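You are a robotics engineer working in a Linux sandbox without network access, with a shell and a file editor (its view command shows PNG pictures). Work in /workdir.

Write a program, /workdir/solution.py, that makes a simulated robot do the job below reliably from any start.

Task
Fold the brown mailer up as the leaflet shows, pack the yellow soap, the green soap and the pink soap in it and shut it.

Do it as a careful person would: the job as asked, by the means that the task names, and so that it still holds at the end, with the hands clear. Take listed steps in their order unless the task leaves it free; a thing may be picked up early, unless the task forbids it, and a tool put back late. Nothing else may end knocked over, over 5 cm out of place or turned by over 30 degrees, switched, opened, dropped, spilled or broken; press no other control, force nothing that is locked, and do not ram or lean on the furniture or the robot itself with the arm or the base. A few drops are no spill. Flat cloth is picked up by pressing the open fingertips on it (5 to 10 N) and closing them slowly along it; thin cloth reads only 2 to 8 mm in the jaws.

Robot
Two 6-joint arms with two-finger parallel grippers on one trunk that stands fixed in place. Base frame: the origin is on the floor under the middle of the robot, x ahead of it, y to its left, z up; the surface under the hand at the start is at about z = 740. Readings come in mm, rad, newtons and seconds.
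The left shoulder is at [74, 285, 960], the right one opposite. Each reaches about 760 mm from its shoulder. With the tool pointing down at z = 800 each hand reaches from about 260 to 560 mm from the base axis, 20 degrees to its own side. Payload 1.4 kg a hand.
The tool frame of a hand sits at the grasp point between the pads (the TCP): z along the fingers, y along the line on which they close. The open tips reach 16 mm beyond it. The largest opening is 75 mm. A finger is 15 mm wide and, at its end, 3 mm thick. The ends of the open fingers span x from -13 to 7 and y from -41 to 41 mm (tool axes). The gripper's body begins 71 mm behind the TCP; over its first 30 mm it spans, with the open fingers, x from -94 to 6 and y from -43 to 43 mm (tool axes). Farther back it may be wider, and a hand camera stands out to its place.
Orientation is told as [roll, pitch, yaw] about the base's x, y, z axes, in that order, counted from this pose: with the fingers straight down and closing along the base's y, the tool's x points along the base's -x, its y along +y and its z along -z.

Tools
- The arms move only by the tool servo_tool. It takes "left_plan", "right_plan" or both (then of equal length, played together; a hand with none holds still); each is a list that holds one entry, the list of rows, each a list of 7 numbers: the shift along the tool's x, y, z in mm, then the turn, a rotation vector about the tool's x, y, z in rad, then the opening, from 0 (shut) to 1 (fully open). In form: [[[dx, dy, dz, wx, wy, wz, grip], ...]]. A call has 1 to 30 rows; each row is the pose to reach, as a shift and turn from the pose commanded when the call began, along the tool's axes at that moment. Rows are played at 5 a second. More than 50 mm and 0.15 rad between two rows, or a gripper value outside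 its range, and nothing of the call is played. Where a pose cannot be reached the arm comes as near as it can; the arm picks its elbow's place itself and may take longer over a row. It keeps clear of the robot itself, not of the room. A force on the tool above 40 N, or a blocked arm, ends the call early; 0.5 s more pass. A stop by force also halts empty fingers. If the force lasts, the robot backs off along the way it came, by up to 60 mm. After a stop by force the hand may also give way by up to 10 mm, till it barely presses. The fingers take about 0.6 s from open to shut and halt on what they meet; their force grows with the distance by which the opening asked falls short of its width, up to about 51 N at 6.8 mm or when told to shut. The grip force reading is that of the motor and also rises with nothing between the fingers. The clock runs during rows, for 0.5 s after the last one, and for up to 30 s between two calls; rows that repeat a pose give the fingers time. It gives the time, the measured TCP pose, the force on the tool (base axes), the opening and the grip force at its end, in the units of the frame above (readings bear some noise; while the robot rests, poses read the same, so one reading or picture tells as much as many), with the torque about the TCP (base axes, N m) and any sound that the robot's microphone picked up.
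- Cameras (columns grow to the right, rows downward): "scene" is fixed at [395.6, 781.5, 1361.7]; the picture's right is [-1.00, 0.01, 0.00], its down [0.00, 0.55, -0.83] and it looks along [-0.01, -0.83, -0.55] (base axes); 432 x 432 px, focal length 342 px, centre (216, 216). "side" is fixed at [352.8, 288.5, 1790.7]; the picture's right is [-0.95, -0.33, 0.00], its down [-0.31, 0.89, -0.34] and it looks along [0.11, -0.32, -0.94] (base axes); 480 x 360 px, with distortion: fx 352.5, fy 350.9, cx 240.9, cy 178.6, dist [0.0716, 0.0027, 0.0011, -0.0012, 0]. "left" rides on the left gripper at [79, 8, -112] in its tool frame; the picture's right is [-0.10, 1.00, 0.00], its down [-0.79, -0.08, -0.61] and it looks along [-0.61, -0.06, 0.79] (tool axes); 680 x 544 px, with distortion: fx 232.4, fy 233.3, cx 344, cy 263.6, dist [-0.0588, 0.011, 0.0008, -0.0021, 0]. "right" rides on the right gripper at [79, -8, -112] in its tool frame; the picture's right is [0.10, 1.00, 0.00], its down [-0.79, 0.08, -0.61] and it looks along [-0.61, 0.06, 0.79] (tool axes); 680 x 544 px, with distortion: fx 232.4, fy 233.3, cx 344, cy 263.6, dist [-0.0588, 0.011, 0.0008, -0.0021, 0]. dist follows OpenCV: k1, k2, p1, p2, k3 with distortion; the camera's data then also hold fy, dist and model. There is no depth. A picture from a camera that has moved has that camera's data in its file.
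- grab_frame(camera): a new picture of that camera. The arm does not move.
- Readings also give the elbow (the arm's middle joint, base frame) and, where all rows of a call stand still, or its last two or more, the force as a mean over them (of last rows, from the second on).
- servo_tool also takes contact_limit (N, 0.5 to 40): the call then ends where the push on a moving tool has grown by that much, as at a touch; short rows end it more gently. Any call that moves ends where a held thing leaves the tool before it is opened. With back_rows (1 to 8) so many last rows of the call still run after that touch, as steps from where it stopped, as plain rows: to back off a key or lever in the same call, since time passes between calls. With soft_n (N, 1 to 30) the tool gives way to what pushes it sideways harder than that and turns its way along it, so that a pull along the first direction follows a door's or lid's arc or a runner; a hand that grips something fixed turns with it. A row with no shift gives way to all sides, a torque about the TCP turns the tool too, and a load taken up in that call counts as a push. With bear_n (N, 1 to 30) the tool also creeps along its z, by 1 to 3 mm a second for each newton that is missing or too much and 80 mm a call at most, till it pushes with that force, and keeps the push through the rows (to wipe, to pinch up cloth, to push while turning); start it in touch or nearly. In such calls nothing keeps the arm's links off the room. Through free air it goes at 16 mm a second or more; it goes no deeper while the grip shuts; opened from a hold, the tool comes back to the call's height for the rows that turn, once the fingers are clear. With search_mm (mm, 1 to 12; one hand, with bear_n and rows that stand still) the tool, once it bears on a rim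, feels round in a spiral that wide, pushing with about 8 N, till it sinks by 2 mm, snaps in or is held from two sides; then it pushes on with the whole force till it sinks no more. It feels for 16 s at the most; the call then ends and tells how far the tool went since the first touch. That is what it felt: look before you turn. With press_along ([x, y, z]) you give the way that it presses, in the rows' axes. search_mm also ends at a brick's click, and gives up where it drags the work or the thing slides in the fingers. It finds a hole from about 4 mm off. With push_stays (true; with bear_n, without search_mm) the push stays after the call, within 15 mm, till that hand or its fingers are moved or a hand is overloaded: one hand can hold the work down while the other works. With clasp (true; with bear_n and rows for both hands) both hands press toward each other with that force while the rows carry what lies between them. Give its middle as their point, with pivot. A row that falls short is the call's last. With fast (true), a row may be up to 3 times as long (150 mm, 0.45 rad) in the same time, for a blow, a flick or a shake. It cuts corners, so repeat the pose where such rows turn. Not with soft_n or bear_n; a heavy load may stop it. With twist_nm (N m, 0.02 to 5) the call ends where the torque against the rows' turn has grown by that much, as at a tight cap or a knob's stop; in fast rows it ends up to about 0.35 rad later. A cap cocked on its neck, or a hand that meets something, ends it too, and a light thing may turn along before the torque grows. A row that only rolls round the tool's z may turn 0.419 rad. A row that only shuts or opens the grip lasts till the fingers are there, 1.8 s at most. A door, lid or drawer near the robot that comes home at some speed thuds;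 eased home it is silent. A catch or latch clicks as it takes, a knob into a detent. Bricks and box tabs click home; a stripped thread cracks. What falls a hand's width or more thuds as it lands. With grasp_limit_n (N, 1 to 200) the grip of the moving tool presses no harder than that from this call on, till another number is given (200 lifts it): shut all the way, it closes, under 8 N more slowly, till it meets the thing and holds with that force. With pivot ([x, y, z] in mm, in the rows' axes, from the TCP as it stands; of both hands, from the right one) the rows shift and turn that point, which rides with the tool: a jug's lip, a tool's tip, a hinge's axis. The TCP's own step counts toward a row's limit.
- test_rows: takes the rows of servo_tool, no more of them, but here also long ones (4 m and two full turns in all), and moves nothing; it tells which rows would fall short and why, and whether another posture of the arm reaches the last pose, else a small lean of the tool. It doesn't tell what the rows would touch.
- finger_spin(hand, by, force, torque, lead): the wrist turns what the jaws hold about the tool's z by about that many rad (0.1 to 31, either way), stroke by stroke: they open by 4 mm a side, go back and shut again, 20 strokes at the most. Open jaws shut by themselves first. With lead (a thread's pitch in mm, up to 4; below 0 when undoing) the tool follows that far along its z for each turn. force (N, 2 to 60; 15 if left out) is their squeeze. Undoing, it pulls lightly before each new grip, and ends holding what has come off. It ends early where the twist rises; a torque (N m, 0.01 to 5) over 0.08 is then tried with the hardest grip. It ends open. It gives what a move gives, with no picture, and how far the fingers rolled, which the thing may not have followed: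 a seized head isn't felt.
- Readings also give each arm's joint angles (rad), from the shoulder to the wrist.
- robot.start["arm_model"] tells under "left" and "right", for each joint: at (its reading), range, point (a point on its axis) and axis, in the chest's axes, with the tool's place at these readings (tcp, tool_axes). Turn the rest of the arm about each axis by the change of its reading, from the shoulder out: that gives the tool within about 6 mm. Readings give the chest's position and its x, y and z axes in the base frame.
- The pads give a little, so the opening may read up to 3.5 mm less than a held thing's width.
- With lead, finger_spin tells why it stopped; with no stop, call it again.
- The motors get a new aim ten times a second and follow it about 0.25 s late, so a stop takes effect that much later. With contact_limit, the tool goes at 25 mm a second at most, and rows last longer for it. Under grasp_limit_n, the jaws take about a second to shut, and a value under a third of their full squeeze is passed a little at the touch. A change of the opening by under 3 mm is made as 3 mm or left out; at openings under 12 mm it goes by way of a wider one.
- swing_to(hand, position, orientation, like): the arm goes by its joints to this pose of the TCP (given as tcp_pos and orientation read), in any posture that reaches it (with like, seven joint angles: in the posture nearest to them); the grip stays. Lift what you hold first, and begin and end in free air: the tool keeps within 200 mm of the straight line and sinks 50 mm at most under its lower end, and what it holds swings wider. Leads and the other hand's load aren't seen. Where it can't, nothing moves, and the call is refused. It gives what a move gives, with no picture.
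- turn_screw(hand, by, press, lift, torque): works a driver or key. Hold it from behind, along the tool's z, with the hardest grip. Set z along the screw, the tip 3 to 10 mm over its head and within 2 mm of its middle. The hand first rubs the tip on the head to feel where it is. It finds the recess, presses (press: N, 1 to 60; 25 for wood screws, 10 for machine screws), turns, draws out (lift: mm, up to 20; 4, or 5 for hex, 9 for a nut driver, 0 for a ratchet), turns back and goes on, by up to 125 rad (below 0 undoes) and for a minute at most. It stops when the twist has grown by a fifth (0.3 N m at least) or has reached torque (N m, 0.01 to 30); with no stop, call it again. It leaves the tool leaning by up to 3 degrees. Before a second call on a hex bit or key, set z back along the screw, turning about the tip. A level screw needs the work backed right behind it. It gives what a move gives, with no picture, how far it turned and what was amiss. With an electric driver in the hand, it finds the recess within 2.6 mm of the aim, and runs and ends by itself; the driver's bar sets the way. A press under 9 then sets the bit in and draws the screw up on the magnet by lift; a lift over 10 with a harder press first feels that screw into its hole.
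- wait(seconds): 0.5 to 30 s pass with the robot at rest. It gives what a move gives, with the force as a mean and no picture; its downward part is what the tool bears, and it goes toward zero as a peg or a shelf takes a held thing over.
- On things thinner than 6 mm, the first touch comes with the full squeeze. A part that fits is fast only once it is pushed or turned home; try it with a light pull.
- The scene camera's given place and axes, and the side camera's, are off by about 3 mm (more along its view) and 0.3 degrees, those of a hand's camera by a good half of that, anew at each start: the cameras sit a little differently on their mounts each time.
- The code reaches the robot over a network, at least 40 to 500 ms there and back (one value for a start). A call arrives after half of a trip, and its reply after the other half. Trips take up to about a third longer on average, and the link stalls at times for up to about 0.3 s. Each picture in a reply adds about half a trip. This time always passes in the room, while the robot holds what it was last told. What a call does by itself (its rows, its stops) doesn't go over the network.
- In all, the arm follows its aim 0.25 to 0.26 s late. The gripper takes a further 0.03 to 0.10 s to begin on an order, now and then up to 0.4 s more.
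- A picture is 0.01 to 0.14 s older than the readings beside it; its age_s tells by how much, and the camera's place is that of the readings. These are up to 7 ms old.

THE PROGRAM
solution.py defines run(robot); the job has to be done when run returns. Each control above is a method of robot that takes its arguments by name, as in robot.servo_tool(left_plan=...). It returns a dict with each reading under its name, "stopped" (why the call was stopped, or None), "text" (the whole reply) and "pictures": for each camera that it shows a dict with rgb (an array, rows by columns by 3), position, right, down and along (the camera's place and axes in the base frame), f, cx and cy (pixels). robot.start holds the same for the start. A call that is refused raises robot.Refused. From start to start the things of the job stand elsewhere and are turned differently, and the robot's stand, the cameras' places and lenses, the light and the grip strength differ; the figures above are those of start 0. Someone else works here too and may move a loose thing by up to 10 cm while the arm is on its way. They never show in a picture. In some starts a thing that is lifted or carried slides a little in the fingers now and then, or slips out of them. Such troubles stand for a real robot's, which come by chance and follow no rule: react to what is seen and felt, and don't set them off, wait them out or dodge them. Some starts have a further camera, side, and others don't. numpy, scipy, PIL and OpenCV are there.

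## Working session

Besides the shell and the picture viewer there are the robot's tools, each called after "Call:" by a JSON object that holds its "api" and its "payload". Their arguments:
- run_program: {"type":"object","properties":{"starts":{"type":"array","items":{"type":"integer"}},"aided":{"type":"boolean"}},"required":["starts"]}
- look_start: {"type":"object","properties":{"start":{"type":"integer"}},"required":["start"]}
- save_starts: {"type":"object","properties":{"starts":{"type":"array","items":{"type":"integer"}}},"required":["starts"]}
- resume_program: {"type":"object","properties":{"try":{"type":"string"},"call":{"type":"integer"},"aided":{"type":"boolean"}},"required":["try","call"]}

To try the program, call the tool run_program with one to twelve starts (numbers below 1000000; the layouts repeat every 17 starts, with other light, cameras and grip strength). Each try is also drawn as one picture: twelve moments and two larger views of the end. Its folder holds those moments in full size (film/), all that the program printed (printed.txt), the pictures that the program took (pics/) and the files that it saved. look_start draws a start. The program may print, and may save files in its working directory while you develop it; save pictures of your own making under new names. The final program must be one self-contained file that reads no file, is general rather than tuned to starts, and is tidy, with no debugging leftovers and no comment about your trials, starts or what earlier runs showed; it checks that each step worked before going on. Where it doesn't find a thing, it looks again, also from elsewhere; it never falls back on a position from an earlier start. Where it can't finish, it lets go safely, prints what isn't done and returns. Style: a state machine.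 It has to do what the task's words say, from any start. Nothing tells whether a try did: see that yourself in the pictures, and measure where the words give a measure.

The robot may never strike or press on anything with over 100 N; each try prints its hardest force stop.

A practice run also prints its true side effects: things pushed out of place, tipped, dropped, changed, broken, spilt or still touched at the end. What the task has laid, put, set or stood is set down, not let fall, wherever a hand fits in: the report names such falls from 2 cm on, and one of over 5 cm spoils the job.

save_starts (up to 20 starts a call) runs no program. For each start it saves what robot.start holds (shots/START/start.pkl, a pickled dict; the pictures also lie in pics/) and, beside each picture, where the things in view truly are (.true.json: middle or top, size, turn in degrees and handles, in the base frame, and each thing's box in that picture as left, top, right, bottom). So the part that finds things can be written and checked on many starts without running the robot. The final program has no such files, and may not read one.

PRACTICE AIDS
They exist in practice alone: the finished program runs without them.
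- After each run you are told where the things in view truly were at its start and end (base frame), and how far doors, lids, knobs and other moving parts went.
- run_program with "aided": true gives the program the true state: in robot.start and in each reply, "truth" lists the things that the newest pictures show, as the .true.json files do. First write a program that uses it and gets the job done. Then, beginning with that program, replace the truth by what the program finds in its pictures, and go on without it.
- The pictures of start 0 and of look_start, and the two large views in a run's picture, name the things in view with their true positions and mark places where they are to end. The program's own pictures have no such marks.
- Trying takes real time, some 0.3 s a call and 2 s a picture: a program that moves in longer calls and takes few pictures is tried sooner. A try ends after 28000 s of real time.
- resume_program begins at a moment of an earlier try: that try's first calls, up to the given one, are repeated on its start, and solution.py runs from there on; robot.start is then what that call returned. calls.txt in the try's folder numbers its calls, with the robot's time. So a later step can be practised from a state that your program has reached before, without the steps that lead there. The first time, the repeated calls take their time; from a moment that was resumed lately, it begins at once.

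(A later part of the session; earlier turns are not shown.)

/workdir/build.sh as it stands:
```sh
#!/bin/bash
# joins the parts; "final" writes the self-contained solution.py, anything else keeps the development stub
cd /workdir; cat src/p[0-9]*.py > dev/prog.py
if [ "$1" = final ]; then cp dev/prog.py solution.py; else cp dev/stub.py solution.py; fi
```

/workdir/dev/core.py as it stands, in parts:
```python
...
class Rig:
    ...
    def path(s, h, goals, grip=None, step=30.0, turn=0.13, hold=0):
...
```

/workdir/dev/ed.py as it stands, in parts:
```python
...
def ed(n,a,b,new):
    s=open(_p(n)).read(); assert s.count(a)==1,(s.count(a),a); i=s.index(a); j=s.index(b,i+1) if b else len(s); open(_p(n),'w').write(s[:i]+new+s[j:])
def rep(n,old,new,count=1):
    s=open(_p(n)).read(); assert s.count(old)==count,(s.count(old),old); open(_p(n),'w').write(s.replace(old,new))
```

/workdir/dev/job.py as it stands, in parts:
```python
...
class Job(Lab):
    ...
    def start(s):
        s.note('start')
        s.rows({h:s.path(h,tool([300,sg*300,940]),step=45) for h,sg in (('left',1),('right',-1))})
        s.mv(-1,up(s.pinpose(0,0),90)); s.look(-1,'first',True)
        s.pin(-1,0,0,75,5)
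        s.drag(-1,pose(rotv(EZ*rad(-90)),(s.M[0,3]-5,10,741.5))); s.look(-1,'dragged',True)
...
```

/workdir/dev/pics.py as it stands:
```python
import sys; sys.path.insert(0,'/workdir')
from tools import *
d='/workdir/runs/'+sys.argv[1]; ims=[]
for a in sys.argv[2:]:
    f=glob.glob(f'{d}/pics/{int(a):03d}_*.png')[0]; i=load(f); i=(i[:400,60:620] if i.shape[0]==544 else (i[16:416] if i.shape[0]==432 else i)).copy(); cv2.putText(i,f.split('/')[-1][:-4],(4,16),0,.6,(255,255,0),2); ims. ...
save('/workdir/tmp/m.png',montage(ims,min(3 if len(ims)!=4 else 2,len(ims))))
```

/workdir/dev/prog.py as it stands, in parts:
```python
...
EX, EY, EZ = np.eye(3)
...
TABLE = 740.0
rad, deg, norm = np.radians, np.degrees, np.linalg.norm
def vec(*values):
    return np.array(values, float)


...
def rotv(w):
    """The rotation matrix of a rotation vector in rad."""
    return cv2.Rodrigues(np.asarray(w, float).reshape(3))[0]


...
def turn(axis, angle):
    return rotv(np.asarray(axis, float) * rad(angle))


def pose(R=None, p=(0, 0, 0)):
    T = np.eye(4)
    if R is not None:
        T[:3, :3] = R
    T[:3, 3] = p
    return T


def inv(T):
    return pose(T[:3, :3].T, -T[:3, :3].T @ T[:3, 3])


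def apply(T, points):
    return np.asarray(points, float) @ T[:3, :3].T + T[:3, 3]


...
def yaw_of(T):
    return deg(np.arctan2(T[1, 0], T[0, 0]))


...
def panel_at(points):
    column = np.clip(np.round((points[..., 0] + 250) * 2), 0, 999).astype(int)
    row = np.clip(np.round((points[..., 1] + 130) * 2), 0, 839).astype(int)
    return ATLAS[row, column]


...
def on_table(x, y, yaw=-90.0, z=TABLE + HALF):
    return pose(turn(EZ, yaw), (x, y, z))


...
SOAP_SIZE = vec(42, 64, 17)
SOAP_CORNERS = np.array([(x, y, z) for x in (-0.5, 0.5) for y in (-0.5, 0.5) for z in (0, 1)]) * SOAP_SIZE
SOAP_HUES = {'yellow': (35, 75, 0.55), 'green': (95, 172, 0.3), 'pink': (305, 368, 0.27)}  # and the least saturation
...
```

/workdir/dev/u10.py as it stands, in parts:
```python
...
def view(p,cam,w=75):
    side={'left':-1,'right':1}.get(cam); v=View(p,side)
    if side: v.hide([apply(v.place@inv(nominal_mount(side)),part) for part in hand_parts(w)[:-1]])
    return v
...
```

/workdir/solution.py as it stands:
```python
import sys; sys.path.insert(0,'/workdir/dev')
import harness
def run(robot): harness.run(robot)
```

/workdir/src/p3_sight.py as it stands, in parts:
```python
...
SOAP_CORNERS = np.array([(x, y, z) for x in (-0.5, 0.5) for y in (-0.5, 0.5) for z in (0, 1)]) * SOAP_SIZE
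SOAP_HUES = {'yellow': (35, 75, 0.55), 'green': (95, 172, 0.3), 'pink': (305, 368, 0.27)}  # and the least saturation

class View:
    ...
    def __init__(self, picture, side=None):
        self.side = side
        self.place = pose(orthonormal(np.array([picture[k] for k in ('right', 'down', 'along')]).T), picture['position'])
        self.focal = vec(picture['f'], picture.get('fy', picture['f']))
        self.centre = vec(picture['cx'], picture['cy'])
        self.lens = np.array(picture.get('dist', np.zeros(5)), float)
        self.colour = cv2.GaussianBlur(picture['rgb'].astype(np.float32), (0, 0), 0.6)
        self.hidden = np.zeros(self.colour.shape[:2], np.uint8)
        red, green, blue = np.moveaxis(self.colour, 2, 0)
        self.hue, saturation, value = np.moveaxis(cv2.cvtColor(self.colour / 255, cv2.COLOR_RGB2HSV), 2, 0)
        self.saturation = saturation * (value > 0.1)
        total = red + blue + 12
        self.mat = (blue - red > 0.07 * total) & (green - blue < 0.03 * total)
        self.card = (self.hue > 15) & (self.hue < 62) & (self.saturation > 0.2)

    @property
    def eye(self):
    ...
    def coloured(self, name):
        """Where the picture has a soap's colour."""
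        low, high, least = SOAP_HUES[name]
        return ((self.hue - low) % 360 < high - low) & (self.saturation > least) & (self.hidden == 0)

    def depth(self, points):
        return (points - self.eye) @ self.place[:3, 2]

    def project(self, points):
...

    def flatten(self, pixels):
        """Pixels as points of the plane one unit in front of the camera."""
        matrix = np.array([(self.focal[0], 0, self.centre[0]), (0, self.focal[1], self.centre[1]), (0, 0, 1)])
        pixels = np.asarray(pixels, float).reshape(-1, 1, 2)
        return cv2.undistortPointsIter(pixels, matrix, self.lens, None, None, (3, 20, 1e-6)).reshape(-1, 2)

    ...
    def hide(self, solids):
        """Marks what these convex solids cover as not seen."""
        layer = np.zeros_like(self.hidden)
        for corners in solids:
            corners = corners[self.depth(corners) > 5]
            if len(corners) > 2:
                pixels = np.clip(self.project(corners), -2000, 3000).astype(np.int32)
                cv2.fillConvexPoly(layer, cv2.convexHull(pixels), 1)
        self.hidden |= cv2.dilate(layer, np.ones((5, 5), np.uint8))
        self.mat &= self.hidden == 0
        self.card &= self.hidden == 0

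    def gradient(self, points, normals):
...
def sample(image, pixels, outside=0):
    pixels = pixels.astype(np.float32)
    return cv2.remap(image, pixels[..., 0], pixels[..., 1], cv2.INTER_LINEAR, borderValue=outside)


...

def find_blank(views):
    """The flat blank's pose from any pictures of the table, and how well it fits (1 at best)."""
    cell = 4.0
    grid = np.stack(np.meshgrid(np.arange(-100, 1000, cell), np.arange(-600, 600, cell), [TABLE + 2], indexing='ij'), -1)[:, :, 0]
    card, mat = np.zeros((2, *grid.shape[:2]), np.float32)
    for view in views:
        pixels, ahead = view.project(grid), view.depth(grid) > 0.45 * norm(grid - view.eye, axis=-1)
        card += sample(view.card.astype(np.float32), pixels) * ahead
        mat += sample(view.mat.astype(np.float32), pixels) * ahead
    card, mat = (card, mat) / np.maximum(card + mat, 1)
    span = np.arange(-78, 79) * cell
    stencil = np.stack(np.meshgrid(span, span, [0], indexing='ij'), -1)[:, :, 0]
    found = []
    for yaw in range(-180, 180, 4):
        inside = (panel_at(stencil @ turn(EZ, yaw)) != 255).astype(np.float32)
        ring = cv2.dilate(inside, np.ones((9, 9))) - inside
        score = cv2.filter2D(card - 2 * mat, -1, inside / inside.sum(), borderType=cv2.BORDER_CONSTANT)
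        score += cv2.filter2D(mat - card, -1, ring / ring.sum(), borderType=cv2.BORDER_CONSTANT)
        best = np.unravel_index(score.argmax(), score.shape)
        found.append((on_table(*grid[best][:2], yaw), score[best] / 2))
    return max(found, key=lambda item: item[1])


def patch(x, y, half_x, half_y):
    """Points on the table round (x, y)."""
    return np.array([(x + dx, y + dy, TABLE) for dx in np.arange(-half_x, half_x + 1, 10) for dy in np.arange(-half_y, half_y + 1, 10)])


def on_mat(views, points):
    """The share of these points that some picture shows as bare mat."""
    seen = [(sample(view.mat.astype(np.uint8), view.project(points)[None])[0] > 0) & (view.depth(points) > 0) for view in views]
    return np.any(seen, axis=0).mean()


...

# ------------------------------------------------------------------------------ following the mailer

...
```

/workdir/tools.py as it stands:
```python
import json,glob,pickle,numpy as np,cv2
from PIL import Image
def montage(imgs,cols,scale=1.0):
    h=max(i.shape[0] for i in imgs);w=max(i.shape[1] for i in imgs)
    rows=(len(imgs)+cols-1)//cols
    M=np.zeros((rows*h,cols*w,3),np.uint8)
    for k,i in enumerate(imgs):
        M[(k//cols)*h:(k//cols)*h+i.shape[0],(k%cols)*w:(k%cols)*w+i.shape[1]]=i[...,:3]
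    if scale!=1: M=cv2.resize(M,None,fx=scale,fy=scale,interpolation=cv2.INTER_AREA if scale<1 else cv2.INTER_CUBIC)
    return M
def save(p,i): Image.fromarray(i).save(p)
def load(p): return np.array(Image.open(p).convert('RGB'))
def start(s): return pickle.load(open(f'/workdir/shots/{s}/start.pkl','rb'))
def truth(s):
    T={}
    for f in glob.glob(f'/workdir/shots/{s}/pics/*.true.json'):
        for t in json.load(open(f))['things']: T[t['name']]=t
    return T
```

```bash
cd /workdir; sed -n 330,640p src/p6_job.py; cat dev/ed.py dev/sum.sh dev/u10.py
```

```text
        self.move(side, at_front_ear(first, z=110), at_front_ear(first, z=74), grip=0)
        self.look(side, slid=5)
        self.move(side, at_front_ear(first), *(at_front_ear(a, np.interp(a, (-20, 150), (0, 4)))
                                               for a in np.linspace(first, 158, 14)), step=14)
        self.arms.wait(5)
        self.move(side, at_front_ear(125, 1), at_front_ear(95), at_front_ear(75), at_front_ear(75, z=100), step=20)
        self.model.expect(ear, 85, 25)
        self.let_go(-side, distance=60)

    # ---- side walls

    def hold_back_wall(self, side):
        """Takes the back wall by an ear, and stands it nearly upright."""
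        def grip(angle):
            return on_back_ear(angle, angle - 42, 17, 36)

        now = self.model.angle('back')
        self.move(side, backed(on_back_ear(now, 15, 17, 36), 60), backed(on_back_ear(now, 6, 17, 36), 36), grip=34)
        self.look(side)
        now = self.model.angle('back')
        self.move(side, grip(now), step=15)
        self.jaws(side, 0)
        self.carry_home(side)
        self.move(side, *(shifted(grip(angle), z=-1) for angle in np.linspace(now, 84, 7)), step=14)
        self.model.expect('back', 82, 6)
        self.look(side, slid=5, free=False)

    def hold_side_wall(self, side):
        self.move(side, roller((78, 110), grip=34, y=-35), roller((78, 76), grip=34, y=-22))
        self.look(side)
        self.move(side, roller((78, 30), grip=34), step=20)
        self.jaws(side, 0)
        self.carry_home(side)

    def roll_side_wall(self, side):
        """One hand tips the mailer; the other gets under the side strip, and rolls it over the ears."""
        first = not self.model.locked
        (self.hold_back_wall if first else self.hold_side_wall)(-side)
        self.move(side, roller((250, 100), 40, 10), roller((250, 45), 40, 10))
        self.look(side, slid=5)
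        holding = self.held(-side)
        self.move(-side, about(FLOOR_EDGE, EY, 14) @ holding, step=12)
        self.move(side, roller((245, 22), 40, 10), roller((205, 18), 40, 10), step=20)
        self.move(-side, Way(holding, force=-8 * EZ), step=12)
        self.move(side, *(roller(under_strip(a, a / 5, a / 5, 40), *rest)
                          for a, *rest in ((20, 40, 15, 0), (32, 35, 22, 0), (45, 30, 28, 30), (60, 25, 28, 60))), step=14)
        self.expect_strip(side, 66, 7, 6, 7)
        self.look(side, slid=5, tipped=1)
        self.move(side, roller(under_strip(73, 14, 16, 42), 25, grip=66), roller(under_strip(82, 18, 30, 42), 25, grip=66),
                  roller(under_strip(88, 22, 45, 40), 27, grip=64), roller(under_strip(90, 25, 62, 40), 27, grip=60),
                  step=14, contact_limit=16)
        self.expect_strip(side, 90, 60, 14, 8)
        self.look(side, slid=4, tipped=1)
        if first:
            upright = about(BACK_CREASE, EX, np.clip(91 - self.model.angle('back'), 0, 14)) @ self.held(-side)
            self.move(-side, Way(upright, force=-8 * EZ), step=8)
            self.model.expect('back', 90, 3)
        self.move(side, roller((56, 53), 16, grip=52), roller((58, 40), 8, grip=46), roller((62, 26), 3, grip=40),
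                  roller((70, 19), grip=32), roller((80, 17), grip=22), roller((87, 18), grip=14), step=14, contact_limit=20)
        self.expect_strip(side, 90, 72, 100, 8)
        for _ in range(4):
            self.move(side, roller((90, 19), grip=10), grip=0, hold=3, grasp_limit_n=200)
            self.move(side, self.held(side), shifted(self.held(side), z=-13), grip=0, step=4, hold=1, grasp_limit_n=8)
            if 'heard: click' in self.arms.heard:
                self.model.lock(side)
                break
            self.jaws(side, 16, grasp_limit_n=200)
        self.jaws(BOTH, 34, grasp_limit_n=200)
        self.move(BOTH, lambda hand: [backed(self.real(hand), 75)], step=25)
        if ('outer', side) not in self.model.locked:
            raise Trouble('the tabs did not click')

    def expect_strip(self, side, outer, top, inner, sd):
        for name, angle in (('outer', outer), ('top', top), ('inner', inner)):
            self.model.expect((name, side), angle, sd)

    # ---- soaps

    def hand_for(self, soap):
        return RIGHT if soap[1, 3] < self.home[1, 3] else LEFT

    def ease_at(self, soap, lean):
        side = self.hand_for(soap)
        return min(ease(side, soap @ on_soap(lean, z)) for z in (0, 45))

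    def crowds(self, soap):
        """Whether a soap lies where the blank or a hand will be."""
        x, y = soap[:2, 3]
        return np.hypot(x - np.clip(x, self.first_home[0, 3], self.home[0, 3]), y - self.home[1, 3]) < 290

    def in_the_way(self, soap):
        return self.crowds(soap) or self.ease_at(soap, self.SOAP_LEAN) < 6

    def locate(self, name):
        """Looks for a soap with the fixed cameras, then with the hands from several places."""
        self.soaps.pop(name, None)
        self.note_soaps(self.fixed_views())
        for x, y in ((400, 300), (330, 360), (480, 340)):
            for side in BOTH:
                if name not in self.soaps:
                    self.move(side, Way(from_front((y, 0, 190), 0, 5), place=on_table(x, 0)), grip=WIDEST)
                    self.note_soaps([self.snap(side)])
        if name not in self.soaps:
            raise Trouble(f'the {name} soap is not seen')

    def take(self, name, lean):
        """Grips a soap that lies on the mat. Returns the hand."""
        for _ in range(3):
            if name not in self.soaps:
                self.locate(name)
            side = self.hand_for(self.soaps[name])
            for z, y in ((120, 15), (45, 0), (45, 0)):
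                aim = self.soaps[name]
                self.move(side, Way(on_soap(lean, z, y), place=aim), grip=WIDEST, grasp_limit_n=200)
                self.arms.settle(side)
                del self.soaps[name]
                self.note_soaps([self.snap(side)])
                if name not in self.soaps or (z < 100 and apart(aim, self.soaps[name])[0] < 12):
                    break
            if name in self.soaps:
                self.move(side, Way(on_soap(lean), place=self.soaps[name]), step=15, contact_limit=15, may_stop=True)
                self.move(side, self.held(side), grip=0, hold=2, grasp_limit_n=10)
                if self.holds_soap(side):
                    self.load[side] = [apply(inv(on_soap(lean)), SOAP_CORNERS * 1.15)]
                    return side
                self.jaws(side, WIDEST, grasp_limit_n=200)
                del self.soaps[name]
            self.rise(side, 140)
        raise Trouble(f'the {name} soap could not be gripped')

    def holds_soap(self, side):
        return 36 < self.arms.width(side) < 47

    def move_soap(self, name):
        """Moves a soap to free mat, where it is out of the way and easy to take."""
        views = self.fixed_views() + [self.snap(side) for side in BOTH]
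        self.note_soaps(views[::-1])
        soap = self.soaps[name]
        side = self.hand_for(soap)
        spots = [on_table(x, -side * y, 0) @ pose(turn(EZ, -90), (0, 0, -HALF)) for x in range(340, 561, 15) for y in range(270, 430, 12)]
        spots = [spot for spot in spots if not self.crowds(shifted(spot, y=side * 12)) and self.ease_at(spot, self.SOAP_LEAN) > 12]

        def merit(spot):
            points = patch(*spot[:2, 3], 55, 50)
            points = points[norm(points[:, :2] - soap[:2, 3], axis=1) > 45]
            return on_mat(views, points) - apart(spot, soap)[0] / 2000

        spot = max(spots, key=merit)
        lean = max((0, 8), key=lambda lean: self.ease_at(soap, lean))
        side = self.take(name, lean)
        start = self.soaps.pop(name)
        spot[2, 3] = start[2, 3]
        self.move(side, Way(on_soap(lean, 14), place=start), Way(on_soap(lean, 14), place=spot), step=25)
        self.move(side, Way(on_soap(lean, -6), place=spot), step=10, contact_limit=8, may_stop=True)
        self.load.clear()
        self.jaws(side, WIDEST, grasp_limit_n=200)
        self.rise(side, 130)
        self.note_soaps([self.snap(side)])

    def pack(self, name):
        """Sets a soap down in a free third of the mailer."""
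        side = self.take(name, self.SOAP_LEAN)
        slot = next(slot for slot in (side, 0, -side) if slot not in self.packed.values())
        lean = -10 * slot * side

        def above(z, y=0):
            return shifted(about(vec(0, 0, 0), EY, lean) @ on_soap(self.SOAP_LEAN), 53 * slot * side, 4 + y, HALF + 0.35 * abs(lean) + z)

        start = self.soaps.pop(name)
        self.move(side, Way(on_soap(self.SOAP_LEAN, 20), place=start), shifted(above(30, -25), x=150), shifted(above(90, -25), x=120),
                  above(90, -20), above(72, -6), step=30)
        self.look(side)
        self.move(side, above(30), above(-3), step=15, contact_limit=8, may_stop=True)
        if not self.holds_soap(side) or apply(self.real(side), TIP)[2] > 22:
            raise Trouble(f'the {name} soap did not go in')
        self.load.clear()
        self.jaws(side, 50)
        self.move(side, above(30), above(70, -8), above(110, -25))
        self.packed[name] = slot
        self.model.cover_floor()

    # ---- the lid

    def crease_wings(self):
        """Takes the lid by both wings, and creases one after the other."""
        def wings(right, left):
            self.move(BOTH, lambda side: [shifted(on_wing(angle), z=-1) for angle in (right if side == RIGHT else left)])

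        now = {side: self.model.angle(('wing', side)) for side in BOTH}
        self.move(BOTH, lambda side: [shifted(backed(on_wing(now[side]), 85), y=-25), backed(on_wing(now[side]), 52)], grip=40)
        self.look(BOTH)
        self.move(BOTH, lambda side: [on_wing(now[side])], step=18)
        self.jaws(BOTH, 0)
        self.carry_home(BOTH)
        wings(np.linspace(now[RIGHT], 120, 11), np.linspace(now[LEFT], 35, 11))
        self.arms.wait(2)
        wings(np.linspace(120, 35, 9), np.linspace(35, 120, 9))
        self.arms.wait(2)
        wings(np.linspace(35, 62, 6), np.linspace(120, 62, 6))
        for side in BOTH:
            self.model.expect(('wing', side), 60, 12)
        self.let_go(BOTH, distance=70)

    def crease_tuck(self):
        """The left hand holds the lid by a wing, and the right one turns the tuck."""
        wing, lid, tuck = (self.model.angle(name) for name in (('wing', LEFT), 'lid', 'tuck'))
        self.move(BOTH, lambda side: [backed(on_tuck(lid, tuck) if side == RIGHT else on_wing(wing, lid), d) for d in (85, 60)], grip=40)
        self.look(BOTH)
        wing, lid, tuck = (self.model.angle(name) for name in (('wing', LEFT), 'lid', 'tuck'))

        def bend(angles, **options):
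            self.move(BOTH, lambda side: [on_tuck(*pair) if side == RIGHT else shifted(on_wing(wing, pair[0]), z=-1)
                                          for pair in angles], **options)

        bend([(lid, tuck)], step=20)
        self.jaws(BOTH, 0)
        bend(np.linspace((lid, tuck), (-30, 112), 11), step=25)
        self.arms.wait(3)
        bend([(-20, 95), (-10, 75), (0, 62)], step=25)
        self.model.expect('lid', 0, 7)
        self.model.expect('tuck', 58, 12)
        self.let_go(BOTH, distance=70)

    def put_wings_in(self):
        """Both hands squeeze the wings in and lower the lid between the side walls; then one creases the lid."""
        lid, tuck = self.model.angle('lid'), self.model.angle('tuck')
        self.move(BOTH, round_wing(lid, tuck, 160, 26, 75, 20), round_wing(lid, tuck, 124, 26, 64, 12))
        self.look(BOTH)
        lid, tuck = self.model.angle('lid'), self.model.angle('tuck')
        self.move(BOTH, round_wing(lid, tuck, 105, 30, 64, 10), round_wing(lid, tuck, 88, 33, 64, 6), step=10)
        for side in BOTH:
            self.model.expect(('wing', side), 92, 7)
        self.look(BOTH)
        self.move(BOTH, *(round_wing(angle, tuck + bend, 87, 32, 62, clear) for angle, bend, clear
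                          in ((lid + 2, 4, -2), (12, 10, -3), (25, 14, -3.5), (42, 16, -3.5))), step=12)
        self.model.expect('lid', 42, 9)
        self.model.expect('tuck', tuck + 12, 9)
        self.move(RIGHT, shifted(self.held(RIGHT), 10, -8, 14), shifted(self.held(RIGHT), 10, -25, 30))
        self.move(RIGHT, poke(on_lid(42, 84, 15) + 35 * EZ, 18, 10))
        self.look(RIGHT, slid=6)
        self.move(RIGHT, poke(on_lid(40, 84, 15), 18, 10), poke(on_lid(48, 84, 15), 18, 10), step=10)
        self.move(LEFT, shifted(self.held(LEFT), 20, z=10), shifted(self.held(LEFT), 110, -20, 40))
        self.move(RIGHT, *(poke(on_lid(angle, 84, 15), 18, 10) for angle in np.linspace(52, 78, 5)), step=10, contact_limit=20)
        self.arms.wait(3)
        self.move(RIGHT, *(poke(on_lid(angle, 84, 15), 18, 10) for angle in (65, 55, 45)),
                  poke(on_lid(42, 84, 15) + 35 * EZ, 18, 10), step=15)
        self.model.expect('lid', 46, 10)
        self.model.expect('tuck', tuck, 9)

    def put_tuck_in(self):
        """The left hand backs the mailer, and the right one draws the tuck in behind the front wall."""
        def backing(y, z):
            return poke((0, WALL_Y + y, WALL_HEIGHT + z), 48, -12)

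        def at_tuck(lid, tuck, away, clear=0):
            return fork(*apply(tuck_frame(lid, tuck), (0, HALF + clear, 42))[1:], away)

        self.move(RIGHT, poke((30, -85, 160), 15, 25))
        self.move(LEFT, shifted(backing(22, 45).pose, x=60), backing(22, 15), grip=0)
        self.look(LEFT)
        self.move(LEFT, backing(16, -14), backing(4, -14), step=15)
        self.move(RIGHT, at_tuck(self.model.angle('lid'), self.model.angle('tuck'), 25, 22), grip=50)
        self.look(RIGHT)
        lid, tuck = self.model.angle('lid'), self.model.angle('tuck')
        self.move(RIGHT, at_tuck(lid, tuck + 5, 25), at_tuck(49, 82, 25), at_tuck(50, 98, 22), step=8, contact_limit=22)
        self.model.expect('lid', 54, 7)
        self.model.expect('tuck', 100, 8)
        self.look(RIGHT, slid=6)
        self.move(RIGHT, at_tuck(50, 110, 20), fork(-37.5, 84, 15), fork(-39.5, 78, 13), step=8, contact_limit=22)
        self.model.expect('lid', 58, 6)
        self.model.expect('tuck', 117, 7)
        self.look(RIGHT, slid=5)
        self.move(RIGHT, fork(-41.5, 72, 12), fork(-48.5, 71, 10), step=8, contact_limit=22)
        self.move(LEFT, *(shifted(self.held(LEFT), *shift) for shift in ((0, 15, 5), (60, 20, 60), (160, -20, 80))))
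        self.move(RIGHT, fork(-52.5, 73, 8, 55), fork(-60.5, 75, 4, 58), step=8)
        self.move(RIGHT, shifted(self.held(RIGHT), y=-12, z=70), step=20)
        self.model.expect('lid', 58, 10)
        self.model.expect('tuck', 95, 20)

    def press_home(self):
        lid = self.model.angle('lid')
        self.move(RIGHT, poke(on_lid(lid, 82) + 50 * EZ, 12, 8), poke(on_lid(lid, 82) + 20 * EZ, 12, 8))
        self.look(RIGHT)
        self.move(RIGHT, *(poke(on_lid(angle, 82), 12, 8) for angle in np.linspace(lid, 90, 4)),
                  poke(on_lid(90, 82, clear=-8), 12, 8), step=8, hold=2, contact_limit=20, may_stop=True)
        self.rise(RIGHT, 150)
        self.model.expect('lid', 86, 9)
        self.model.expect('tuck', 92, 6)


def run(robot):
    Job(robot).run()
"""ed(part, start_marker, end_marker, new) replaces from start_marker up to (not including) end_marker; rep(part, old, new)."""
import glob
def _p(n): return glob.glob(f'/workdir/src/p{n}_*.py')[0]
def ed(n,a,b,new):
    s=open(_p(n)).read(); assert s.count(a)==1,(s.count(a),a); i=s.index(a); j=s.index(b,i+1) if b else len(s); open(_p(n),'w').write(s[:i]+new+s[j:])
def rep(n,old,new,count=1):
    s=open(_p(n)).read(); assert s.count(old)==count,(s.count(old),old); open(_p(n),'w').write(s.replace(old,new))
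#!/bin/bash
# usage: sum.sh RUN [full]  - one line a state
for d in /workdir/runs/$1_start*; do echo "--- $(basename $d)"
if [ -n "$2" ]; then cat $d/log.txt; else
python3 - $d <<'PY'
import sys,re
L=open(sys.argv[1]+'/log.txt').read().split('\n'); out=''; 
for l in L:
    if l.startswith('=='): m=re.match(r'== (\w+) \[(.*)\] call (\d+)',l); out+=f"\n{m[1]} {m[2]} c{m[3]}"
    elif l.startswith('  survey'): out+=' -> '+re.search(r'v\d+',l)[0]+' '+l[l.rindex(' ag'):][1:]
    elif l.startswith('     >'): out+=' |'+l[6:70] if 'was asked' not in l and 'force on the tool changed' not in l else ' |touch'
    elif not l.startswith('  ') or l.startswith(('  !!','   box','  File','    ')) and not l.startswith('     L'): out+=' '+l.strip()
print(out.strip())
PY
fi; done
import sys,json,glob; sys.path[:0]=['/workdir/dev','/workdir']
from prog import *
import tools
from PIL import Image
def pic(f):
    d=json.load(open(f[:-4]+'.json')); d['rgb']=np.array(Image.open(f).convert('RGB')); return d
def view(p,cam,w=75):
    side={'left':-1,'right':1}.get(cam); v=View(p,side)
    if side: v.hide([apply(v.place@inv(nominal_mount(side)),part) for part in hand_parts(w)[:-1]])
    return v
if __name__=='__main__':
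  if len(sys.argv)>1:
    for f in sorted(glob.glob(f'/workdir/runs/{sys.argv[1]}/pics/*.png')):
        if int(f.split('/')[-1][:3])<int(sys.argv[2]): continue
        print(f.split('/')[-1][:-4],{n[0]:(*s[:2,3].round().astype(int).tolist(),round(yaw_of(s))) for n,s in find_soaps(view(pic(f),f.split('_')[-1][:-4]),SOAP_HUES).items()})
  else:
    for d in sorted(glob.glob('/workdir/shots/*'),key=lambda d:int(d.split('/')[-1])):
        k=int(d.split('/')[-1]); st=tools.start(k); T=tools.truth(k); out=[]
        for c,p in st['pictures'].items():
            F=find_soaps(view(p,c),SOAP_HUES); out.append(c[:2]+':'+','.join(f"{n[0]}{norm(s[:2,3]-T[n+' soap']['centre'][:2]):.0f}/{abs((yaw_of(s)-T[n+' soap']['yaw']+90)%180-90):.0f}" for n,s in F.items() if n+' soap' in T))
        print(k,*out)
```

```bash
cd /workdir; ./build.sh; python3 dev/u10.py; python3 dev/pics.py 085_start0 30 35 45
```

```text
0 sc:g8/36,p7/1,y6/2 ri:g8/1,y6/1 le:g24/1,p24/2 si:p3/1
1 sc: ri:g30/11,p33/8,y58/8 le:g10/0,p24/0 si:
2 sc:g4/7,y3/0 ri:g4/1,p6/1 le:g18/2,y9/2,p18/1 si:
3 sc:g3/5,y3/1 ri:g14/1,p10/2 le:g10/2,p10/1 si:p6/0
4 sc: ri:g15/1,p14/2,y37/4 le:g22/3,p14/2 si:p3/3
5 sc:g5/22 ri: le:g12/0,p9/0 si:
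6 sc:p4/1,g3/0 ri:g20/2,p20/2 le:g26/2,p21/3 si:
7 sc:p18/4,g18/1 ri:g5/1,y9/0 le: si:p6/4,g5/0
8 sc:g4/6,p6/8 ri:y7/2,g12/2,p9/1 le:g36/1,p13/1 si:p3/1
9 sc:p8/2,g7/0 ri:g5/1,y13/1 le:g37/2,p19/2 si:g9/1
10 sc:y13/2,p5/1,g5/0 ri:g10/2,p8/1 le:g20/7,p24/3 si:g3/1
11 sc:p8/7 ri:g14/1,y18/2 le:g30/2,p34/2 si:
12 sc:g2/11 ri:g23/2,p20/1 le:g43/0,p12/4 si:g2/0,p3/2
13 sc:g2/6,y6/1 ri:g17/2,p14/3 le:g21/2,p25/1 si:p1/0
14 sc: ri:g8/1,y14/1,p10/1 le:y14/1,g21/1,p17/2 si:p2/0,g1/2
15 sc:p24/2,g23/4 ri:g12/2 le:g41/1,p35/0 si:p4/3
16 sc: ri:g18/4,y82/1,p10/5 le:y12/1,g14/2,p48/1 si:
```

View /workdir/tmp/m.png

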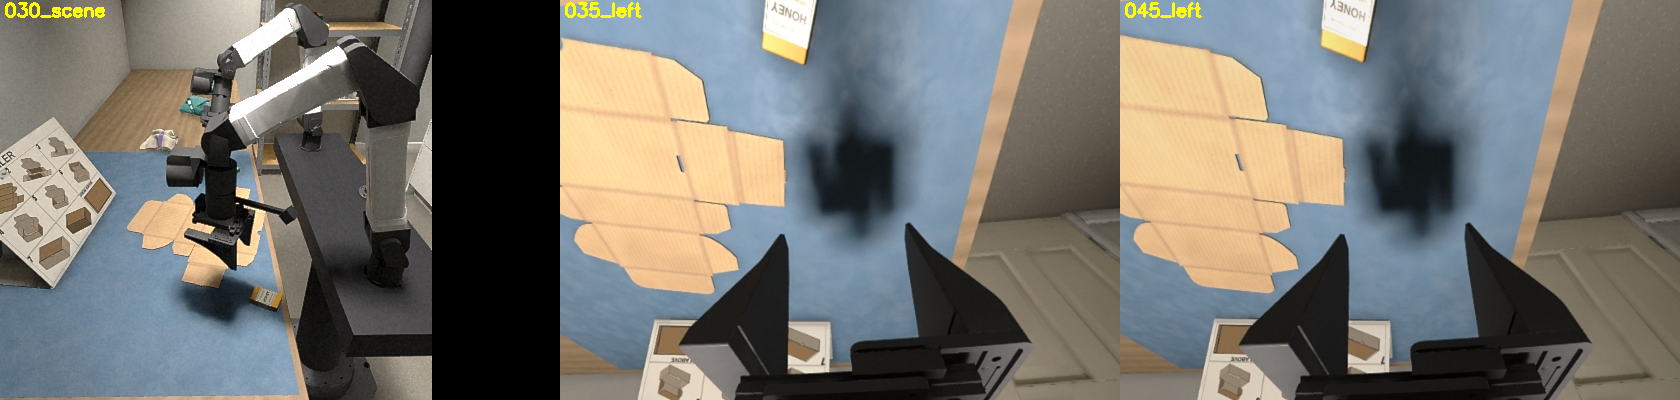

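```bash
cd /workdir; cat > dev/u11.py <<'E'
import sys,json,glob; sys.path[:0]=['/workdir/dev','/workdir']
from u10 import *
rows=[]
for k in range(17):
    st=tools.start(k); T=tools.truth(k); row=[]; txt=''
    for c in ('scene','side','left','right'):
        tile=np.zeros((60,60,3),np.uint8)
        if c in st['pictures'] and 'yellow soap' in T:
            p=st['pictures'][c]; v=view(p,c); px=v.project(np.array(T['yellow soap']['centre'],float))
            if v.depth(np.array(T['yellow soap']['centre'],float))>0 and (px>0).all() and px[0]<p['rgb'].shape[1] and px[1]<p['rgb'].shape[0]:
                r=30 if c in('scene','side') else 45
                tile=cv2.resize(cv2.getRectSubPix(p['rgb'],(2*r,2*r),tuple(map(float,px))),(60,60),interpolation=cv2.INTER_AREA)
                m=np.zeros(v.hue.shape,bool); x,y=px.astype(int); m[max(0,y-r):y+r,max(0,x-r):x+r]=1
                y_=m&(v.hue>36)&(v.hue<70)&(v.saturation>.45)
                card=v.card&(v.saturation>.25)&~m
                if y_.sum()>5: txt+=f' {c[:2]} h{np.median(v.hue[y_]):.0f} s{np.percentile(v.saturation[y_],80):.2f} n{y_.sum()}'
        row.append(tile)
    print(k,txt)
    rows.append(np.vstack(row))
Image.fromarray(cv2.resize(np.hstack(rows),None,fx=1.7,fy=1.7,interpolation=cv2.INTER_CUBIC)).save('tmp/m.png')
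E
python3 dev/u11.py
```

```text
0  sc h46 s0.60 n158 le h39 s0.73 n80 ri h44 s0.70 n418
1  le h40 s0.76 n95 ri h39 s0.71 n121
2  sc h43 s0.65 n340 si h46 s0.52 n33 le h48 s0.68 n636 ri h42 s0.75 n575
3  sc h45 s0.64 n320 si h47 s0.54 n70 le h53 s0.56 n543
4  sc h50 s0.59 n145 si h49 s0.46 n19 le h50 s0.74 n362 ri h47 s0.71 n277
5  sc h54 s0.53 n266 le h45 s0.70 n141
6  sc h43 s0.66 n24 le h40 s0.70 n97
7  sc h48 s0.54 n215 si h49 s0.50 n32 le h41 s0.68 n152 ri h45 s0.72 n335
8  sc h48 s0.66 n14 le h55 s0.53 n243 ri h50 s0.67 n409
9  sc h43 s0.71 n55 le h40 s0.70 n117 ri h39 s0.74 n178
10  sc h45 s0.82 n90 le h47 s0.74 n187 ri h48 s0.71 n210
11  sc h49 s0.74 n27 le h47 s0.60 n67 ri h48 s0.68 n253
12  sc h59 s0.56 n191 le h41 s0.58 n66 ri h39 s0.61 n75
13  sc h49 s0.56 n331 le h43 s0.67 n182
14  sc h51 s0.46 n11 si h42 s0.55 n39 le h47 s0.58 n718 ri h44 s0.68 n282
15  sc h49 s0.61 n172 le h55 s0.66 n384 ri h45 s0.68 n99
16  sc h40 s0.54 n152 si h39 s0.56 n81 le h49 s0.58 n495
```

View /workdir/tmp/m.png

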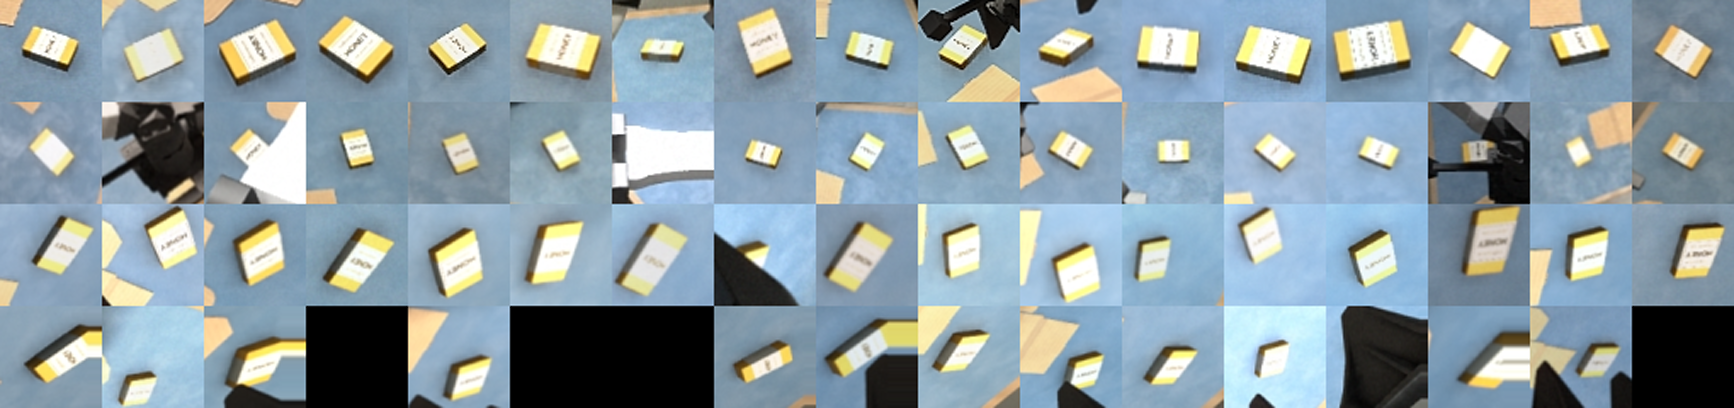

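```bash
cd /workdir; cat > tmp/e.py <<'E'
import sys; sys.path[:0]=['/workdir/dev']
from ed import *
rep(3,"SOAP_HUES = {'yellow': (35, 75, 0.55), 'green': (95, 172, 0.3), 'pink': (305, 368, 0.27)}  # and the least saturation",
"SOAP_HUES = {'yellow': (33, 75, 0.33), 'green': (90, 175, 0.2), 'pink': (300, 372, 0.17)}  # and the least saturation")
rep(3,"        self.card = (self.hue > 15) & (self.hue < 62) & (self.saturation > 0.2)\n",
"        self.card = (self.hue > 15) & (self.hue < 62) & (self.saturation > 0.2)\n        self.pale = (saturation < 0.25) & (value > 0.25) & ~self.mat\n")
rep(3,"        self.mat &= self.hidden == 0\n        self.card &= self.hidden == 0\n","        for mask in (self.mat, self.card, self.pale):\n            mask &= self.hidden == 0\n")
rep(3,'''    def flatten(self, pixels):''','''    def spread_out(self, mask, grid):
        """A mask of the picture as it lies on these points."""
        ahead = self.depth(grid) > 0.45 * norm(grid - self.eye, axis=-1)
        return sample(mask.astype(np.float32), self.project(grid)) * ahead

    def flatten(self, pixels):''')
ed(3,'def find_blank(views):','    card, mat = (card, mat) /','''def mesh(xs, ys, z):
    return np.stack(np.meshgrid(xs, ys, [z], indexing='ij'), -1)[:, :, 0]


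def mean_under(image, stencil):
    return cv2.filter2D(image, -1, (stencil / stencil.sum()).astype(np.float32), borderType=cv2.BORDER_CONSTANT)


def find_blank(views):
    """The flat blank's pose from any pictures of the table, and how well it fits (1 at best)."""
    grid = mesh(np.arange(-100, 1000, 4.0), np.arange(-600, 600, 4.0), TABLE + 2)
    card = sum(view.spread_out(view.card, grid) for view in views)
    mat = sum(view.spread_out(view.mat, grid) for view in views)
''')
ed(3,'    span = np.arange(-78, 79) * cell','        best = np.unravel','''    stencil, found = mesh(*[np.arange(-312, 313, 4.0)] * 2, 0), []
    for yaw in range(-180, 180, 4):
        inside = (panel_at(stencil @ turn(EZ, yaw)) != 255).astype(np.float32)
        ring = cv2.dilate(inside, np.ones((9, 9))) - inside
        score = mean_under(card - 2 * mat, inside) + mean_under(mat - card, ring)
''')
ed(3,'def patch(x, y','# ------------------------------------------------------------------------------ following','''def on_mat(views, x, y, half_x, half_y):
    """The share of the table round (x, y) that some picture shows as bare mat."""
    grid = mesh(x + np.arange(-half_x, half_x + 1, 5), y + np.arange(-half_y, half_y + 1, 5), TABLE)
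    return np.max([view.spread_out(view.mat, grid) for view in views], axis=0).mean()


def spot_soap(view, name):
    """The likeliest pose for a soap, by its two coloured ends and the pale label between; and how well it fits."""
    grid = mesh(np.arange(180, 760, 3.0), np.arange(-560, 560, 3.0), TABLE + SOAP_SIZE[2])
    ends, label, mat = (view.spread_out(mask, grid) for mask in (view.coloured(name), view.pale, view.mat))
    stencil, found = mesh(*[np.arange(-60, 61, 3.0)] * 2, 0), []
    for yaw in range(-180, 0, 10):
        x, y, _ = np.moveaxis(stencil @ turn(EZ, yaw), -1, 0)
        score = mean_under(label * (1 - ends), (np.abs(x) < 19) & (np.abs(y) < 17))
        for end in (-27, 27):
            score *= mean_under(ends, (np.abs(x) < 19) & (np.abs(y - end) < 4))
        ring = np.abs(np.maximum(np.abs(x) - 21, np.abs(y) - 32) - 12) < 6
        score = np.cbrt(np.abs(score)) * np.minimum(1, 0.2 + 2 * mean_under(mat, ring))
        best = np.unravel_index(score.argmax(), score.shape)
        found.append((on_table(*grid[best][:2], yaw, TABLE), score[best]))
    return max(found, key=lambda item: item[1])


def fit_soap(view, guess):
    """A soap's pose (origin under its middle, y pointing away), from where its outline meets the mat."""
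    near = np.zeros_like(view.hidden)
    cv2.fillConvexPoly(near, cv2.convexHull(view.project(apply(guess, SOAP_CORNERS * (1.3, 1.2, 1.2))).astype(np.int32)), 1)
    body = cv2.morphologyEx((~view.mat).astype(np.uint8), cv2.MORPH_OPEN, np.ones((3, 3))) & near
    rims = cv2.findContours(body, cv2.RETR_EXTERNAL, cv2.CHAIN_APPROX_NONE)[0]
    rim = max(rims, key=len, default=np.zeros((0, 1, 2), int))[:, 0]
    rim = rim[cv2.dilate(view.mat.astype(np.uint8), np.ones((3, 3)))[rim[:, 1], rim[:, 0]] > 0]
    if len(rim) < 20:
        return guess
    flat, distance, to_camera = view.flatten(rim[::1 + len(rim) // 100]), norm(guess[:3, 3] - view.eye), inv(view.place)

    def place(x):
        return pose(rotv(vec(x[4], x[5], 0) * 0.02) @ rotv(EZ * x[2] * 0.02) @ guess[:3, :3], guess[:3, 3] + x[[0, 1, 3]])

    def misfit(x):
        corners = apply(to_camera @ place(x), SOAP_CORNERS)
        sides = ConvexHull(corners[:, :2] / corners[:, 2:]).equations
        doubt = (5, 5, 5, 3, 0.5, 0.5) if view.side else (5, 5, 5, 0.1, 0.02, 0.02)
        return np.r_[(flat @ sides[:, :2].T + sides[:, 2]).max(1) * distance, x / doubt]

    soap = place(least_squares(misfit, np.zeros(6), loss='soft_l1', max_nfev=30).x)
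    return soap if soap[0, 1] > 0 else soap @ pose(turn(EZ, 180))


def find_soaps(view, names):
    """The poses of those of the named soaps that a picture shows on the mat."""
    spots = {name: spot_soap(view, name) for name in names}
    return {name: fit_soap(view, guess) for name, (guess, fit) in spots.items() if fit > 0.55}


''')
E
python3 tmp/e.py; ./build.sh; cat > dev/u12.py <<'E'
import sys,json,glob,time; sys.path[:0]=['/workdir/dev','/workdir']
from u10 import *
good=[];bad=[]
for k in range(17):
    st=tools.start(k); T=tools.truth(k); out=[]
    for c,p in st['pictures'].items():
        v=view(p,c); o=''
        for n in SOAP_HUES:
            g,f=spot_soap(v,n); t=T.get(n+' soap')
            ok=t is not None and norm(g[:2,3]-t['centre'][:2])<(25 if c in('scene','side') else 75)
            (good if ok else bad).append(f)
            if ok:
                s=fit_soap(v,g); o+=f" {n[0]}{f*100:.0f}:{norm(s[:2,3]-t['centre'][:2]):.0f}/{abs((yaw_of(s)-t['yaw']+90)%180-90):.0f}"
            elif f>.4: o+=f" !{n[0]}{f*100:.0f}{g[:2,3].round()}"
        out.append(c[:2]+o)
    print(k,' | '.join(out))
print(np.sort(bad)[-8:],np.percentile(good,(5,10,25,50)))
E
time python3 dev/u12.py
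```

```text
0 sc y99:6/2 g97:8/26 p98:7/2 | ri y83:7/1 g97:7/0 p0:38/25 | le y99:17/4 g98:24/2 p94:24/3 | si y59:2/2 g18:10/86 p98:3/2
1 sc !y51[576. 208.] g97:7/4 p91:6/2 | ri y55:63/8 g99:29/11 p61:32/8 | le y74:26/1 g93:7/1 !p79[ 450. -194.] | si !y54[573. 196.] g99:4/0 p98:3/6
2 sc y99:3/1 g100:4/7 | ri y98:10/1 g100:4/1 p98:6/0 | le y99:9/2 g100:18/2 p98:18/0 | si !y57[ 645. -110.] g100:4/0 p4:12/87
3 sc y100:3/1 g100:3/6 | ri g100:14/1 p100:10/2 | le y100:9/2 g100:9/3 p99:10/1 | si y97:8/0 g100:5/1 p98:6/0
4 sc y99:5/0 p99:9/4 | ri y96:36/3 g100:15/1 p100:13/1 | le y100:10/2 g99:21/3 p100:14/2 | si y94:4/0 g100:3/1 p99:4/3
5 sc y100:4/0 g100:4/6 | ri !y46[ 309. -185.] g100:8/2 p73:15/1 | le y99:20/1 g100:13/1 p96:5/1 | si y88:2/1 g100:7/6 p77:4/4
6 sc y84:2/2 g100:3/0 p98:4/1 | ri !y42[495.  88.] g100:20/2 p100:20/2 | le y40:13/2 g100:26/2 p100:22/3 | si g8:18/84 p88:3/0
7 sc y99:10/2 g100:18/1 p100:18/4 | ri y99:9/0 g79:5/1 | le | si y94:4/1 g99:5/1 p99:6/4
8 sc y90:5/3 g100:4/6 p94:6/1 | ri y87:7/2 g100:11/2 p100:9/1 | le y97:20/0 g99:33/1 p99:13/1 | si !y60[705. -53.] g84:2/5 p100:3/1
9 sc y96:10/2 g97:8/0 p99:8/1 | ri y90:14/0 g95:6/1 | le y49:17/4 g95:39/3 p87:20/2 | si y70:10/0 g100:9/1 p98:8/1
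10 sc y94:13/2 g100:5/0 p100:5/1 | ri y91:42/3 g100:10/2 p31:10/1 | le y94:21/3 g99:19/8 p50:25/4 | si y92:5/3 g99:3/0 p98:3/1
11 sc y92:6/1 g2:27/86 p98:8/7 | ri y98:17/1 g100:13/1 | le y65:25/2 g100:35/1 p76:35/2 | si !y50[522. 184.] g100:3/1 p95:2/1
12 sc y98:3/0 g98:2/11 p36:14/89 | ri y48:15/2 g99:22/2 p7:13/84 | le g100:43/1 p100:12/3 | si y60:1/1 g99:2/0 p100:3/2
13 sc y98:6/1 g98:2/6 p88:7/3 | ri !y43[288.  49.] g80:17/2 p64:13/3 | le y67:18/3 g100:20/2 p79:25/1 | si y49:4/2 g96:2/3 p96:2/0
14 sc y95:2/1 g100:2/7 | ri y59:12/0 g100:8/1 p62:11/1 | le y100:14/1 g100:19/1 p99:17/2 | si y73:3/9 g100:1/2 p99:2/0
15 sc y99:13/0 g100:23/3 p100:24/2 | ri y84:29/2 g52:12/3 | le y99:8/3 g100:38/1 p94:33/1 | si y43:5/2 g100:6/1 p98:4/3
16 sc y98:0/0 g97:3/4 p93:4/4 | ri !y57[297. 145.] g100:18/4 p18:20/80 | le y100:12/2 g98:19/1 p94:49/1 | si y96:3/0 g99:7/1 p98:8/15
[0.45522988 0.50389445 0.5085152  0.5395135  0.5730544  0.57432884
 0.6039201  0.7904043 ] [0.39376367 0.59445261 0.90689057 0.98320735]
real	0m46.239s
user	0m46.289s
sys	0m0.171s
```

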